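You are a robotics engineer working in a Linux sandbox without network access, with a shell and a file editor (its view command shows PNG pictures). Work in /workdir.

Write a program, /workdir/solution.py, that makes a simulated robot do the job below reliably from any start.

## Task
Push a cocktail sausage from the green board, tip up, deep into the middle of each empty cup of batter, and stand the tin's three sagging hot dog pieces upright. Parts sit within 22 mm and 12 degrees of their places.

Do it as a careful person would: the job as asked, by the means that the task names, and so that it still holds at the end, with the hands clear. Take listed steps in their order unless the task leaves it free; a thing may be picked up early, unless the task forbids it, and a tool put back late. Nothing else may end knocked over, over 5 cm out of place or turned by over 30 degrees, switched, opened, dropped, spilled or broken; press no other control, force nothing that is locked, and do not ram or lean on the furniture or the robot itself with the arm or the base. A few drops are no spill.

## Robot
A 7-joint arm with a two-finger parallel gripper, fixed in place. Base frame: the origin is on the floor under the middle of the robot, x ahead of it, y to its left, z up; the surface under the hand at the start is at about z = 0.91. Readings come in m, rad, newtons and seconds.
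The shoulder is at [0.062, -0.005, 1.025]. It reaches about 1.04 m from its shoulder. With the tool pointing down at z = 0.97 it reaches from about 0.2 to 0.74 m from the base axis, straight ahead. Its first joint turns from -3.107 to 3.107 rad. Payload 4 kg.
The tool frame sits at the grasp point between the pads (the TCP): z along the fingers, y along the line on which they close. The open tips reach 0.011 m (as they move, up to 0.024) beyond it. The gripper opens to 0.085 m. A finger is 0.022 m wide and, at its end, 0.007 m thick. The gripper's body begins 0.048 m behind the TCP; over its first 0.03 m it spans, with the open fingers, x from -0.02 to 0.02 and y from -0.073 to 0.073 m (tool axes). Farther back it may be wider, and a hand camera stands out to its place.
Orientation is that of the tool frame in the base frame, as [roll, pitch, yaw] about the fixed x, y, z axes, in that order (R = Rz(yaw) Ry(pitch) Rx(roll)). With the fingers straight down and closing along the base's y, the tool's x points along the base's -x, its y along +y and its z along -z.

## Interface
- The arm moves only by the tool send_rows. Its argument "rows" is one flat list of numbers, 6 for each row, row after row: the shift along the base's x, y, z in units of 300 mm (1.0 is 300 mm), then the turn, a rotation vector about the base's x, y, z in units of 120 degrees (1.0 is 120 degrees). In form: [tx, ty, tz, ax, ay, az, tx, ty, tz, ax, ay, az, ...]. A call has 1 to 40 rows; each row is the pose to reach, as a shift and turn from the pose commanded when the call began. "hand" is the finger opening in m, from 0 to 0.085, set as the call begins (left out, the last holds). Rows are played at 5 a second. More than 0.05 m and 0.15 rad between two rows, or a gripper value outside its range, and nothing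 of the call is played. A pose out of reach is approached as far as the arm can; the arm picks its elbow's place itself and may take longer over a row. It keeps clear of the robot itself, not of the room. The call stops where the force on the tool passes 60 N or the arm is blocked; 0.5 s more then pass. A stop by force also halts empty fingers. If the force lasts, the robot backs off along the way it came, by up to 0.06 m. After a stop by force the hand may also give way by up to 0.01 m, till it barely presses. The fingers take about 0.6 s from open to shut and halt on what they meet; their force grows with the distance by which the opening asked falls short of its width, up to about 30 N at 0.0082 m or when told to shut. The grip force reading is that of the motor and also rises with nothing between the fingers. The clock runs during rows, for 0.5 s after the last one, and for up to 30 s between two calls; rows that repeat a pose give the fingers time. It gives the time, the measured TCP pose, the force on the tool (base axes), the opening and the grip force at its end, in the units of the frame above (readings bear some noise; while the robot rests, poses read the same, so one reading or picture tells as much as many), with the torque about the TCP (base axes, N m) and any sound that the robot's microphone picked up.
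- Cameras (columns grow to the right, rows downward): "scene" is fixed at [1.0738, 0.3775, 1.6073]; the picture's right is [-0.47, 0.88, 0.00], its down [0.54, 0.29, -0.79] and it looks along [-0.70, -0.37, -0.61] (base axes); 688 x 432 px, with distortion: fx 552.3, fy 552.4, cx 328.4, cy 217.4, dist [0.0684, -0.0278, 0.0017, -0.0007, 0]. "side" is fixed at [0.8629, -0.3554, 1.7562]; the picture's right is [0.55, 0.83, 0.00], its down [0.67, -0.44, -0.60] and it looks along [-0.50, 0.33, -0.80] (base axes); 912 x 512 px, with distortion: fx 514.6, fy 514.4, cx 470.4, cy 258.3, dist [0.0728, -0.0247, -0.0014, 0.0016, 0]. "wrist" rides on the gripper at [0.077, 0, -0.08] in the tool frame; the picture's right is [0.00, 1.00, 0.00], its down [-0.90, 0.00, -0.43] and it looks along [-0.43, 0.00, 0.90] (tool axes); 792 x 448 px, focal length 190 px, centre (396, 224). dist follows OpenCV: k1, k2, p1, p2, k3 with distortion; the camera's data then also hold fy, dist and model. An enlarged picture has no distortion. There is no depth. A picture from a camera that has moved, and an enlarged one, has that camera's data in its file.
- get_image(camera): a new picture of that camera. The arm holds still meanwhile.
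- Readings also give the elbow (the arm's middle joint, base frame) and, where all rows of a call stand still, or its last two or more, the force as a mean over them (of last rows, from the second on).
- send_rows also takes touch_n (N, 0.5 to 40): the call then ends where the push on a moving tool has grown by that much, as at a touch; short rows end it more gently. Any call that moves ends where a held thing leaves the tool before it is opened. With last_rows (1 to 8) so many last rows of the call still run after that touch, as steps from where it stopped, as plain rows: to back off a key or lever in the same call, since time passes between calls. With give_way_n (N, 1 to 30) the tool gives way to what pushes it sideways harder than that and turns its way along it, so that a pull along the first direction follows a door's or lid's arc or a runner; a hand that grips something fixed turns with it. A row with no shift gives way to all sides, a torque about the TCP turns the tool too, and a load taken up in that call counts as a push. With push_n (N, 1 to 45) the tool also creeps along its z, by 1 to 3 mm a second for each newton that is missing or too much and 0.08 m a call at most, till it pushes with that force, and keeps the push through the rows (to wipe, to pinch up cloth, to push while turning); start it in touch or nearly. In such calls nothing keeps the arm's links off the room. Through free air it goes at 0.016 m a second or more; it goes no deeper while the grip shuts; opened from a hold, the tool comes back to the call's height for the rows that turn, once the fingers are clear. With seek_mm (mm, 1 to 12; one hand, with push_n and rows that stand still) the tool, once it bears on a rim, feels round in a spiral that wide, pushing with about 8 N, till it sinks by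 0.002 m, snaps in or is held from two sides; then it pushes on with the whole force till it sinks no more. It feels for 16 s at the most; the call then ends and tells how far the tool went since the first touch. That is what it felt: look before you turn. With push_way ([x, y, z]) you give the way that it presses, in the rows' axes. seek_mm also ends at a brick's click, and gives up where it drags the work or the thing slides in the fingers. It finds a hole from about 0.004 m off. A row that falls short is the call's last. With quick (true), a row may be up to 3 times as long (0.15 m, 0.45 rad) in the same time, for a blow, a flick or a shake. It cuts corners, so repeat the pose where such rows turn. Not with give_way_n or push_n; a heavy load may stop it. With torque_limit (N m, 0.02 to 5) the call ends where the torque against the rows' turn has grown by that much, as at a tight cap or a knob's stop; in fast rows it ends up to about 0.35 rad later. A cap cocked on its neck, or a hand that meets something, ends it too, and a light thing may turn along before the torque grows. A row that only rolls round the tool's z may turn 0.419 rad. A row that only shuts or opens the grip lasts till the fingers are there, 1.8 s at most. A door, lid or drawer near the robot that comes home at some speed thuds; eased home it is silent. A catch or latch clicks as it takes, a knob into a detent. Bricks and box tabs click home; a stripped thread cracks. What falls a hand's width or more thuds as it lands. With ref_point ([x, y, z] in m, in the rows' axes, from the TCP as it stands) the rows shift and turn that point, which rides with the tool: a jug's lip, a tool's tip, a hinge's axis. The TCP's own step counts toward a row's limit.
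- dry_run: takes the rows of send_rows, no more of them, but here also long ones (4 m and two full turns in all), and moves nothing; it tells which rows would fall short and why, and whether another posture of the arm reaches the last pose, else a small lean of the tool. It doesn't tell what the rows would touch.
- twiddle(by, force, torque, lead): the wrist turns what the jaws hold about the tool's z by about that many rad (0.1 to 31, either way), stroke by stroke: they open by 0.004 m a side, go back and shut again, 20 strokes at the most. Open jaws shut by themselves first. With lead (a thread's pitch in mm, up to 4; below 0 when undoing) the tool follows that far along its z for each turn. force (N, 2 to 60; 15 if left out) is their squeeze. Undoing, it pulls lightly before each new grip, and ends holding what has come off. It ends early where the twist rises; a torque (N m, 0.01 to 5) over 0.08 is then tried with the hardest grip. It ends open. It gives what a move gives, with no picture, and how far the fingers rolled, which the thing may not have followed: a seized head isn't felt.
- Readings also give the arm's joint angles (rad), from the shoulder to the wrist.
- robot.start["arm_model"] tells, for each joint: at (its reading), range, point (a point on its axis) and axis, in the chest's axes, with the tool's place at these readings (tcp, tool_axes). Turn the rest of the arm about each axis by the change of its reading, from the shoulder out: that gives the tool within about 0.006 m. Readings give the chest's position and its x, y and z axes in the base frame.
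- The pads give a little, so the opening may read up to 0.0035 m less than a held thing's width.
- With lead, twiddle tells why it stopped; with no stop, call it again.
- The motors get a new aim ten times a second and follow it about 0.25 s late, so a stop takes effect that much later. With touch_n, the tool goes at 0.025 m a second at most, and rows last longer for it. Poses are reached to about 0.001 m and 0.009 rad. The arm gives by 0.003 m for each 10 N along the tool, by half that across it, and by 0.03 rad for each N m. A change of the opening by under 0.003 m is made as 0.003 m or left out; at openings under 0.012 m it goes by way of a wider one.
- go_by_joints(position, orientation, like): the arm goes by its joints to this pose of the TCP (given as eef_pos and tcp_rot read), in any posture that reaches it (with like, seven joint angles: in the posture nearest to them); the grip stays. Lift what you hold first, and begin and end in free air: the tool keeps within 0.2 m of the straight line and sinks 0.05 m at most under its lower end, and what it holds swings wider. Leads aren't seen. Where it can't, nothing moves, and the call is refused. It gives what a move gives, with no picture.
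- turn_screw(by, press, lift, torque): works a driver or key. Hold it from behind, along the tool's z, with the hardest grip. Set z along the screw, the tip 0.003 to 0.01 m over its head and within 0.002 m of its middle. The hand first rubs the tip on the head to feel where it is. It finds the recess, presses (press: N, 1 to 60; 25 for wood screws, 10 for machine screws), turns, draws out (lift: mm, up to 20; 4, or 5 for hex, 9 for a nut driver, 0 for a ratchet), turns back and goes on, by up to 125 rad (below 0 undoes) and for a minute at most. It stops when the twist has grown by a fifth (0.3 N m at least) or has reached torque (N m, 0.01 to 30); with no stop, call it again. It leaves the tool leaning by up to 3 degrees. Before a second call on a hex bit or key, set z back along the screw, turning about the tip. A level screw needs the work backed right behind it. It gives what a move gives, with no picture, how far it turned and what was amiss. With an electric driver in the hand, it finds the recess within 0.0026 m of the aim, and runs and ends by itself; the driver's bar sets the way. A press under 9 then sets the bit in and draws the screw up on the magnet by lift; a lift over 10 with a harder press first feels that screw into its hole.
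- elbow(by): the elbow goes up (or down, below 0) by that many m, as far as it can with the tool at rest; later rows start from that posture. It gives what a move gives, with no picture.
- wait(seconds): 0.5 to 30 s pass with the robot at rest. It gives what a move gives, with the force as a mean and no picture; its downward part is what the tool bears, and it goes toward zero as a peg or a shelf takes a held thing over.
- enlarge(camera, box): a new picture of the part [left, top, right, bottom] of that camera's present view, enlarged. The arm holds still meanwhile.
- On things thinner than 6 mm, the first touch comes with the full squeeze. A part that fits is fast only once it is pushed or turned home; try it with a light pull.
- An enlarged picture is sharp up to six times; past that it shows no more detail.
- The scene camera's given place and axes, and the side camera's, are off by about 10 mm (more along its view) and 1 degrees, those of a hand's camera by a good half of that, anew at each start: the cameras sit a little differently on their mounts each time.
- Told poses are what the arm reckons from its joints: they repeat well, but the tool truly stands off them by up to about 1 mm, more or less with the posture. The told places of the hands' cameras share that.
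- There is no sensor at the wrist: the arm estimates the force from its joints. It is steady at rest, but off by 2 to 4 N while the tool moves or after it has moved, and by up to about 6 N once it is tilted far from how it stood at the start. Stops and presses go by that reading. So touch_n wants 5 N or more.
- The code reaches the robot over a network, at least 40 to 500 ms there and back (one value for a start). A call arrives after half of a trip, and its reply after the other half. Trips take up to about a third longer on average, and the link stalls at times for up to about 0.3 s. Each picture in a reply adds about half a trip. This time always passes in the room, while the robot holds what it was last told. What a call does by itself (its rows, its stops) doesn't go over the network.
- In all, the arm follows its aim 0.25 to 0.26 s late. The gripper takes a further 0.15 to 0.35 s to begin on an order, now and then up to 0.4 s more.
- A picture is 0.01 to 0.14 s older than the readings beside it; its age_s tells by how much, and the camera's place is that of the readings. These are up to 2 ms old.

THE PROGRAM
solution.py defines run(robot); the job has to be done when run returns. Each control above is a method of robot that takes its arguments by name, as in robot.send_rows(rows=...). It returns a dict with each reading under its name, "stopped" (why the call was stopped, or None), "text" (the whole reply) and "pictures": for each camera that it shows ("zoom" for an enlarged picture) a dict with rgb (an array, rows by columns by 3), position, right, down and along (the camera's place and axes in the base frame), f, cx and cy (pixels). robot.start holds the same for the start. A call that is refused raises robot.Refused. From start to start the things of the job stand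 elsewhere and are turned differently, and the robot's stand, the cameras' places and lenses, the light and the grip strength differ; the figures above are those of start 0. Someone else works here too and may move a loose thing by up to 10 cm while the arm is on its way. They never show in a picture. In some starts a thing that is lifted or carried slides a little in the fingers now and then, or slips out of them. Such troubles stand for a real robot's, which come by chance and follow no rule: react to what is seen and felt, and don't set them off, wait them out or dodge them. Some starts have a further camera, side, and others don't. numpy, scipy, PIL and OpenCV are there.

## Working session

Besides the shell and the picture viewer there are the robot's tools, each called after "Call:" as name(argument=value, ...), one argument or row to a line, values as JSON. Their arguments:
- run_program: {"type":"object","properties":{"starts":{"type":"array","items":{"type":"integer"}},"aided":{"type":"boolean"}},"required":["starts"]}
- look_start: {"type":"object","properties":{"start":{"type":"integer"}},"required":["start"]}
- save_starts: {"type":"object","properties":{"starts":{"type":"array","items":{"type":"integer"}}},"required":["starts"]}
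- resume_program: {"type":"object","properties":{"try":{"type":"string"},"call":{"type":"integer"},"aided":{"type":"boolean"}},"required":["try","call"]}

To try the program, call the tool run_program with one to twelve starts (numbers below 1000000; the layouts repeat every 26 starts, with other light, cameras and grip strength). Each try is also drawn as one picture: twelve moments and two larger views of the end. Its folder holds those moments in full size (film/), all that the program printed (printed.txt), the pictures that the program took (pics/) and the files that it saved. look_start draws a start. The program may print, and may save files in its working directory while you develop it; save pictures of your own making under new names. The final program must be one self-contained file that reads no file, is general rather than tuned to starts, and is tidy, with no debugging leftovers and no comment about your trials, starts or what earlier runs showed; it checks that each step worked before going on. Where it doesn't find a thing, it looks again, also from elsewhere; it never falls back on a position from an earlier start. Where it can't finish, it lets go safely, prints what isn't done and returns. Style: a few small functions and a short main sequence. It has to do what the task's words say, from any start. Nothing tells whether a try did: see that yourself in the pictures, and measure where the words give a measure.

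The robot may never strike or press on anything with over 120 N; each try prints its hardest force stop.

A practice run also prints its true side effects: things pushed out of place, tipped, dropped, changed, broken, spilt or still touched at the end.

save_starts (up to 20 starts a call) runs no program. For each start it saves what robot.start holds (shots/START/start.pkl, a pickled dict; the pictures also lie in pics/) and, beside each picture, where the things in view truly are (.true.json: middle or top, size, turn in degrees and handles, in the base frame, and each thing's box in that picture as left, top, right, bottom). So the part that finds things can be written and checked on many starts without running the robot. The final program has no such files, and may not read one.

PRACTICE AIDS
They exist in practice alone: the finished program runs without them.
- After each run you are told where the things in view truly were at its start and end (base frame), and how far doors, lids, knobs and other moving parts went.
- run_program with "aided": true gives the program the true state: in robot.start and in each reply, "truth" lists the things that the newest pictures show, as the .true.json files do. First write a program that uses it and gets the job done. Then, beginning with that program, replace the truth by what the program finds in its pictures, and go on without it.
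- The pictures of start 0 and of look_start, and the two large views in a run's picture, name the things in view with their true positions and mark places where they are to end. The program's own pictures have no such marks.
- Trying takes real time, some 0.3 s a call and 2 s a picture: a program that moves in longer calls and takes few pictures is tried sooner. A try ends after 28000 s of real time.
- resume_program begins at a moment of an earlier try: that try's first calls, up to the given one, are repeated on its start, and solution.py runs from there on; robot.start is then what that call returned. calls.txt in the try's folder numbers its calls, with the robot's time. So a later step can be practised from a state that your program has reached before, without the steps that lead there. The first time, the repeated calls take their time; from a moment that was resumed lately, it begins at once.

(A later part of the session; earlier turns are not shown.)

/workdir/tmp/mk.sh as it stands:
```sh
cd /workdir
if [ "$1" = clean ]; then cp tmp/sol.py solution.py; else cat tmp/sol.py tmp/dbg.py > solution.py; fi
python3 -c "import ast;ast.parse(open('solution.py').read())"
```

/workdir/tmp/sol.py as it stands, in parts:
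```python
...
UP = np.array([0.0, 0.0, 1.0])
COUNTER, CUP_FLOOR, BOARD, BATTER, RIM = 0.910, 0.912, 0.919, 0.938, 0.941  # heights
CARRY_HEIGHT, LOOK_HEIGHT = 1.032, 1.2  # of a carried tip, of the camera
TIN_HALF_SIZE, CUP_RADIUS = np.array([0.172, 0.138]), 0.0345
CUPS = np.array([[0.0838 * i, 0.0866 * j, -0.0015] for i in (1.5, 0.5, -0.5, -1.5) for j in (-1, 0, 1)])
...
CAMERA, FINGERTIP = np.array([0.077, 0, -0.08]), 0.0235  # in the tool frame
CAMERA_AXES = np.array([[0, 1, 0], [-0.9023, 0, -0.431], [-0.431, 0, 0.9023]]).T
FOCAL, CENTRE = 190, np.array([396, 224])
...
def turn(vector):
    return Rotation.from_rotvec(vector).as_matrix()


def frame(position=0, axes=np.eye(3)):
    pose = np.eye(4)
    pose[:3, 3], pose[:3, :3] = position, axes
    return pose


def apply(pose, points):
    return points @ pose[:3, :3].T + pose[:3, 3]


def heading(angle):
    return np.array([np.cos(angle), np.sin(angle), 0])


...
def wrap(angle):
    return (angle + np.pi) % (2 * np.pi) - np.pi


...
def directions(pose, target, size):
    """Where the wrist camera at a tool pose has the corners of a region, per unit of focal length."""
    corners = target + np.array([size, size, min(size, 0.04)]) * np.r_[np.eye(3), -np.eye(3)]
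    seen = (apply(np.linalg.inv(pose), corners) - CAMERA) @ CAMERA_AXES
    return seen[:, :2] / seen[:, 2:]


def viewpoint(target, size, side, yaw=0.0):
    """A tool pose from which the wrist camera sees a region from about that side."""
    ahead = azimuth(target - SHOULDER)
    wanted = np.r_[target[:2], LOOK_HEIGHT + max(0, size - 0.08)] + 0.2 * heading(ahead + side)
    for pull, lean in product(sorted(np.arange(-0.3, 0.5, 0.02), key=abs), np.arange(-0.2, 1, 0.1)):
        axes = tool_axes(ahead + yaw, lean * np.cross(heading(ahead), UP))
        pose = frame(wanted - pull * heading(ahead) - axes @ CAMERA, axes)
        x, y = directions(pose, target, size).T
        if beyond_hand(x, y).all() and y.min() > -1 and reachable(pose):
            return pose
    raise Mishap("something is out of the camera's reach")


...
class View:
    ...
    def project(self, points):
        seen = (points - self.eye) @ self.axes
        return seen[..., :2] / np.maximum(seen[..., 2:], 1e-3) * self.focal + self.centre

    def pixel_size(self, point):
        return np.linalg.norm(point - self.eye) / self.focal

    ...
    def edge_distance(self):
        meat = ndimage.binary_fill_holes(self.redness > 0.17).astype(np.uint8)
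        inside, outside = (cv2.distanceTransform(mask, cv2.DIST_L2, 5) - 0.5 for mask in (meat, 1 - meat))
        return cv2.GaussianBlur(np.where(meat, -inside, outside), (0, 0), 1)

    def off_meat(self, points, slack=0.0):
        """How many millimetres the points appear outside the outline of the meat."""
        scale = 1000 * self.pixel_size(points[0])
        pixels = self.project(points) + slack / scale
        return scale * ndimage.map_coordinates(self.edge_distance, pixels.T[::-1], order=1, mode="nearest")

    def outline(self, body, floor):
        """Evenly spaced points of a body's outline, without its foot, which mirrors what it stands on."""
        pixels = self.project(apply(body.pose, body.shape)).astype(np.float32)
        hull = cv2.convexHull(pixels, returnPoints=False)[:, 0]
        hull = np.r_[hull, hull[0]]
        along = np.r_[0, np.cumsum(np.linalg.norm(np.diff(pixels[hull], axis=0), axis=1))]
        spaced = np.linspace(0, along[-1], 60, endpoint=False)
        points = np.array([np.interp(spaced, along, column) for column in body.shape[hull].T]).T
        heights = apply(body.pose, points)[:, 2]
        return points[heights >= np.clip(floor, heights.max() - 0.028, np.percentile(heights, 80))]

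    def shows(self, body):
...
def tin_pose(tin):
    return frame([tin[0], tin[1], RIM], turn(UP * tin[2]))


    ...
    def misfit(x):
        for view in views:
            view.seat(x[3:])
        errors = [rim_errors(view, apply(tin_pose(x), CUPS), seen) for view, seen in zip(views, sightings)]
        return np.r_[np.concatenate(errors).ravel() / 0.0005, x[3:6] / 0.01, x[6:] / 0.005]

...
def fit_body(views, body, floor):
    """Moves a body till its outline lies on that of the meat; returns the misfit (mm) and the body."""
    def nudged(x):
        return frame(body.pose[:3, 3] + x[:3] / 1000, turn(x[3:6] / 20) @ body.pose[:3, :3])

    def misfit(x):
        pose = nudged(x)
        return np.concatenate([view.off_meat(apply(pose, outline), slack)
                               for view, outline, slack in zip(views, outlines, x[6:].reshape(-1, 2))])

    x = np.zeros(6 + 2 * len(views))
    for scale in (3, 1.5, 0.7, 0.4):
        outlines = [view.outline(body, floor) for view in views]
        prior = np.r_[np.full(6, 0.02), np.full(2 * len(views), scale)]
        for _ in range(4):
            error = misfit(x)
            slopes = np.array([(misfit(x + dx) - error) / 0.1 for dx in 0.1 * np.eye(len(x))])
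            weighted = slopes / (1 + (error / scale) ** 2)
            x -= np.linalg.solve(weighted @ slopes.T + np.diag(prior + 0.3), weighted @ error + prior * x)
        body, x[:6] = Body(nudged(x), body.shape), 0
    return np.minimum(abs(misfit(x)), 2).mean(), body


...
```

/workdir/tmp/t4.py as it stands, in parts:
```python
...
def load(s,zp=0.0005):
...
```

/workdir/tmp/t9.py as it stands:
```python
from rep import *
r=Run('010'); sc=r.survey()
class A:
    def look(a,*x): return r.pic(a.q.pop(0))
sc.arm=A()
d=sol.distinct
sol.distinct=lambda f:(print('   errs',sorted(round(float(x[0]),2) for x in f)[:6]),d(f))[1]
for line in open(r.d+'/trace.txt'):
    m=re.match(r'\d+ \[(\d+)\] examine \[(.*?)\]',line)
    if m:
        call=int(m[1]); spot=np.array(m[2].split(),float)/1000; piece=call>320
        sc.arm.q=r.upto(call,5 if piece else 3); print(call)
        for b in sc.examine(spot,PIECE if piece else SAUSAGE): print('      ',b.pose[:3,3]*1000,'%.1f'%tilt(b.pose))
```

View /workdir/tmp/m.png

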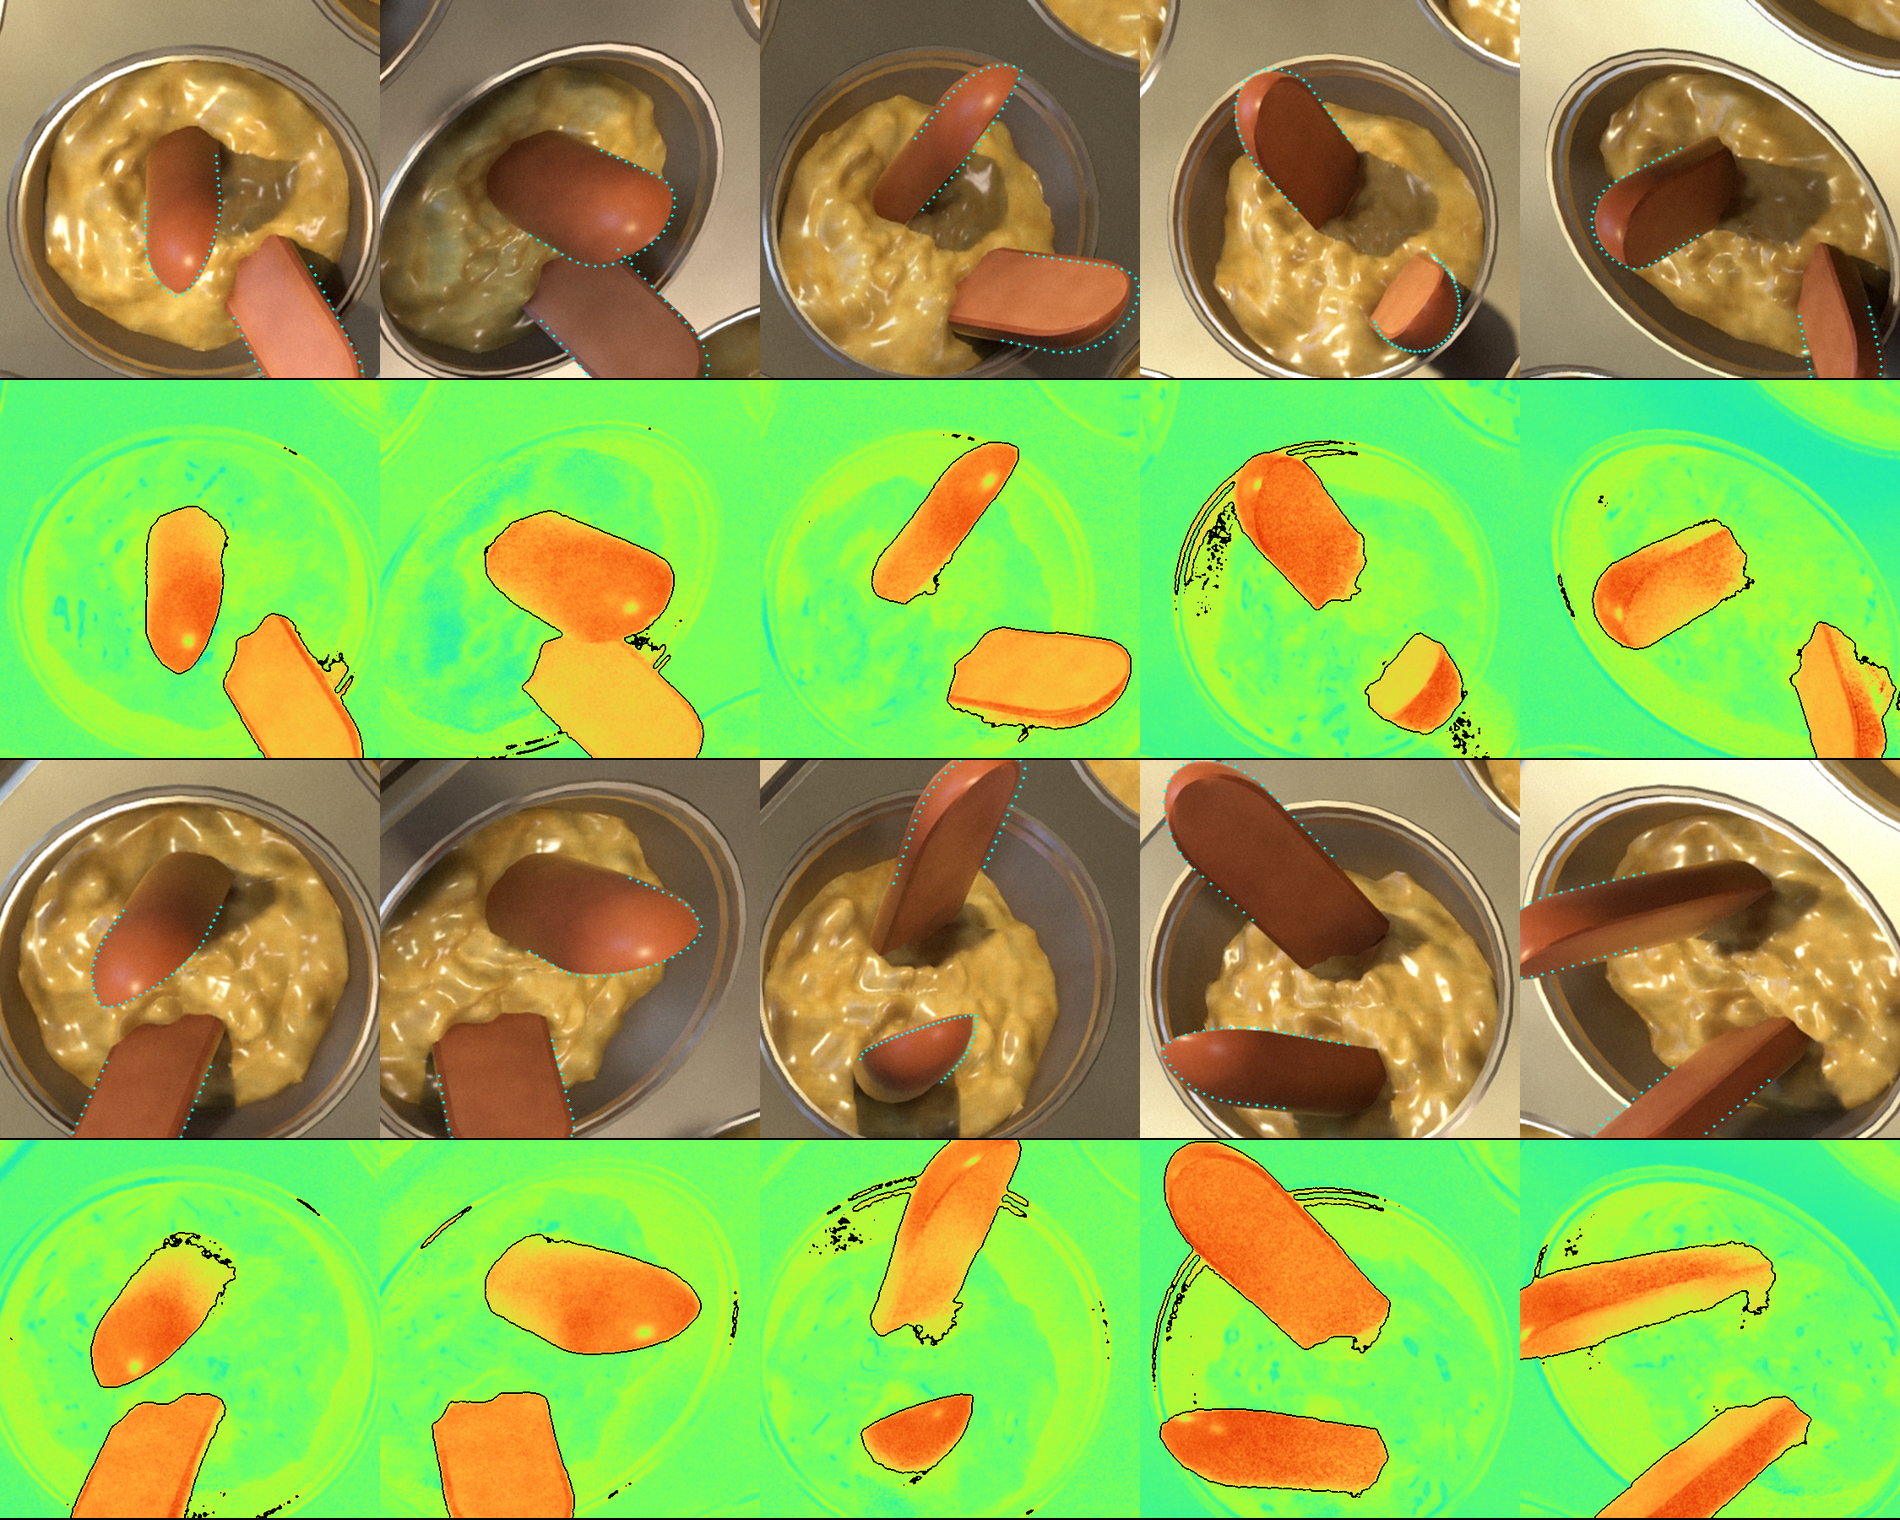

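```bash
cd /workdir && python3 - <<'EOF'
s=open('tmp/sol.py').read()
s=s.replace('''    """Where the wrist camera at a tool pose has the corners of a region, per unit of focal length."""
    corners = target + np.array([size, size, min(size, 0.04)]) * np.r_[np.eye(3), -np.eye(3)]
    seen = (apply(np.linalg.inv(pose), corners) - CAMERA) @ CAMERA_AXES
''','''    """Where the wrist camera at a tool pose has the bounds of a round region, per unit of focal length."""
    bounds = [target + size * heading(angle) + z * UP for angle in np.arange(8) * np.pi / 4 for z in (-0.015, 0.025)]
    seen = (apply(np.linalg.inv(pose), np.array(bounds)) - CAMERA) @ CAMERA_AXES
''')
s=s.replace('''        meat = ndimage.binary_fill_holes(self.redness > 0.17).astype(np.uint8)
''','''        red = cv2.morphologyEx(np.uint8(self.redness > 0.19), cv2.MORPH_OPEN, np.ones((5, 5)))
        meat = np.uint8(ndimage.binary_fill_holes(red))
''')
s=s.replace('''        heights = apply(body.pose, points)[:, 2]
        return points[heights >= np.clip(floor, heights.max() - 0.028, np.percentile(heights, 80))]
''','''        placed = apply(body.pose, points)
        high = placed[:, 2] >= np.clip(floor, placed[:, 2].max() - 0.028, np.percentile(placed[:, 2], 80))
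        return points[high & (abs(self.project(placed) - CENTRE) < CENTRE - 2).all(1)]
''')
s=s.replace("scale = 1000 * self.pixel_size(points[0])\n        pixels = self.project(points) + slack / scale","scale = 1000 * self.pixel_size(points)\n        pixels = self.project(points) + slack / scale[:, None]")
s=s.replace("""    def pixel_size(self, point):
        return np.linalg.norm(point - self.eye) / self.focal""","""    def pixel_size(self, points):
        return np.linalg.norm(points - self.eye, axis=-1) / self.focal""")
s=s.replace("    return np.minimum(abs(misfit(x)), 2).mean(), body","    return np.minimum(abs(np.r_[misfit(x), 2]), 2).mean(), body")
open('tmp/sol.py','w').write(s)
EOF
sh tmp/mk.sh; cd tmp; python3 t9.py | tail -24; cat > t11.py <<'EOF'
# every view point and plan in all layouts, from the truth
import sys,json,glob,time; sys.path.insert(0,'/workdir/tmp')
from sol import *
import sol
np.set_printoptions(precision=2,suppress=True,linewidth=190)
def layout(s):
    T={}
    for f in glob.glob(f'/workdir/shots/{s}/pics/*.true.json'):
        for t in json.load(open(f))['things']: T[(t['name'],tuple(t['centre']))]=t
    S=[t for t in T.values() if t['name']=='cocktail sausage']
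    t=[t for t in T.values() if t['name']=='hot dog piece' and t.get('tilt')==45][0]
    a=np.radians(t['yaw']-174); a=wrap(a); c=np.r_[t['centre'][:2],0]+turn(UP*a)@[0.046,0.027,0]
    return S,np.r_[c[:2],a]
if __name__=='__main__':
  for s in range(26):
    S,tin=layout(s); cups=apply(tin_pose(tin),CUPS); bad=[]; sp=[]
    for P,size,sides in [(np.array(t['centre']),.05,[(0,0),(2.1,0),(-2.1,0)]) for t in S]+[(c,.05,[(x,0) for x in (0,1.25,2.5,-2.5,-1.25)]) for c in cups]+[(tin_pose(tin)[:3,3],.16,((0, 0), (1.5, 1.5), (np.pi, 0), (-1.5, -1.5)))]:
        D=[]
        for side,yaw in sides:
            try: p=viewpoint(P,size,side,yaw); d=apply(p,CAMERA)-P; D.append(d/np.linalg.norm(d)); assert apply(p,UP*FINGERTIP)[2]>1.075,(apply(p,UP*FINGERTIP))
            except Mishap: bad.append((P.round(2),side))
        D=np.array(D); sp.append(np.degrees(np.arccos((D@D.T).min())))
    print(s,tin,bad,'spread min %.0f'%min(sp))
EOF
python3 t11.py
```

```text
328
   errs [0.32, 0.33, 0.33, 0.59, 0.67, 0.68]
       [461.24 307.47 971.87] 6.6
       [450.6  256.38 958.86] 44.5
354
   errs [0.37, 0.38, 0.38, 0.39, 0.76, 0.79]
       [461.36 307.27 971.84] 6.8
       [455.42 283.27 961.6 ] 1.4
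369
   errs [0.21, 0.22, 0.22, 0.22, 0.55, 0.56]
       [462.66 405.43 975.73] 10.9
       [426.77 376.1  967.57] 28.3
395
   errs [0.22, 0.22, 0.27, 0.27, 0.62, 0.62]
       [447.68 375.35 968.42] 1.6
       [462.45 405.48 975.63] 11.2
410
   errs [0.2, 0.2, 0.2, 0.21, 0.21, 0.61]
       [351.85 371.48 958.26] 35.6
       [382.27 402.39 967.07] 5.3
436
   errs [0.2, 0.2, 0.2, 0.21, 0.22, 0.23]
       [369.28 374.24 959.67] 3.0
       [382.36 402.36 967.07] 5.2Traceback (most recent call last):
  File "/workdir/tmp/t11.py", line 20, in <module>
    try: p=viewpoint(P,size,side,yaw); d=apply(p,CAMERA)-P; D.append(d/np.linalg.norm(d)); assert apply(p,UP*FINGERTIP)[2]>1.075,(apply(p,UP*FINGERTIP))
                                                                                                  ^^^^^^^^^^^^^^^^^^^^^^^^^^^^^^
AssertionError: [0.4  0.26 1.07]
```

```bash
cd /workdir && python3 - <<'EOF'
s=open('tmp/sol.py').read()
s=s.replace("CARRY_HEIGHT, LOOK_HEIGHT = 1.032, 1.2  # of a carried tip, of the camera","CARRY_HEIGHT, LOOK_HEIGHT = 1.032, 1.12  # of a carried sausage's tip, of the tool while it looks")
s=s.replace("pose = frame(wanted - pull * heading(ahead) - axes @ CAMERA, axes)","pose = frame(wanted - pull * heading(ahead) - axes @ CAMERA * [1, 1, 0], axes)")
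open('tmp/sol.py','w').write(s)
EOF
sh tmp/mk.sh; cd tmp; time python3 t11.py
```

```text
0 [0.5 0.3 0. ] [] spread min 46
1 [0.45 0.3  0.  ] [] spread min 46
2 [0.25 0.46 0.79] [] spread min 54
3 [0.21 0.49 0.79] [] spread min 46
4 [0.25 0.53 0.79] [] spread min 49
5 [0.18 0.53 0.79] [] spread min 46
6 [0.25 0.53 0.79] [] spread min 49
7 [0.18 0.53 0.79] [] spread min 46
8 [0.45 0.2  0.  ] [] spread min 46
9 [0.25 0.53 0.79] [] spread min 49
10 [0.35 0.55 0.  ] [] spread min 46
11 [0.14 0.49 0.79] [] spread min 46
12 [0.25 0.53 0.79] [] spread min 49
13 [0.14 0.57 0.79] [] spread min 46
14 [0.18 0.53 0.79] [] spread min 46
15 [0.45 0.3  0.  ] [] spread min 46
16 [0.21 0.42 0.79] [] spread min 54
17 [0.21 0.57 0.79] [] spread min 46
18 [0.45 0.3  0.  ] [] spread min 46
19 [0.21 0.49 0.79] [] spread min 46
20 [0.45 0.3  0.  ] [] spread min 46
21 [0.25 0.46 0.79] [] spread min 54
22 [0.21 0.49 0.79] [] spread min 46
23 [0.21 0.49 0.79] [] spread min 46
24 [0.55 0.35 0.  ] [] spread min 46
25 [0.5 0.3 0. ] [] spread min 46
real	0m14.485s
user	0m14.633s
sys	0m0.040s
```

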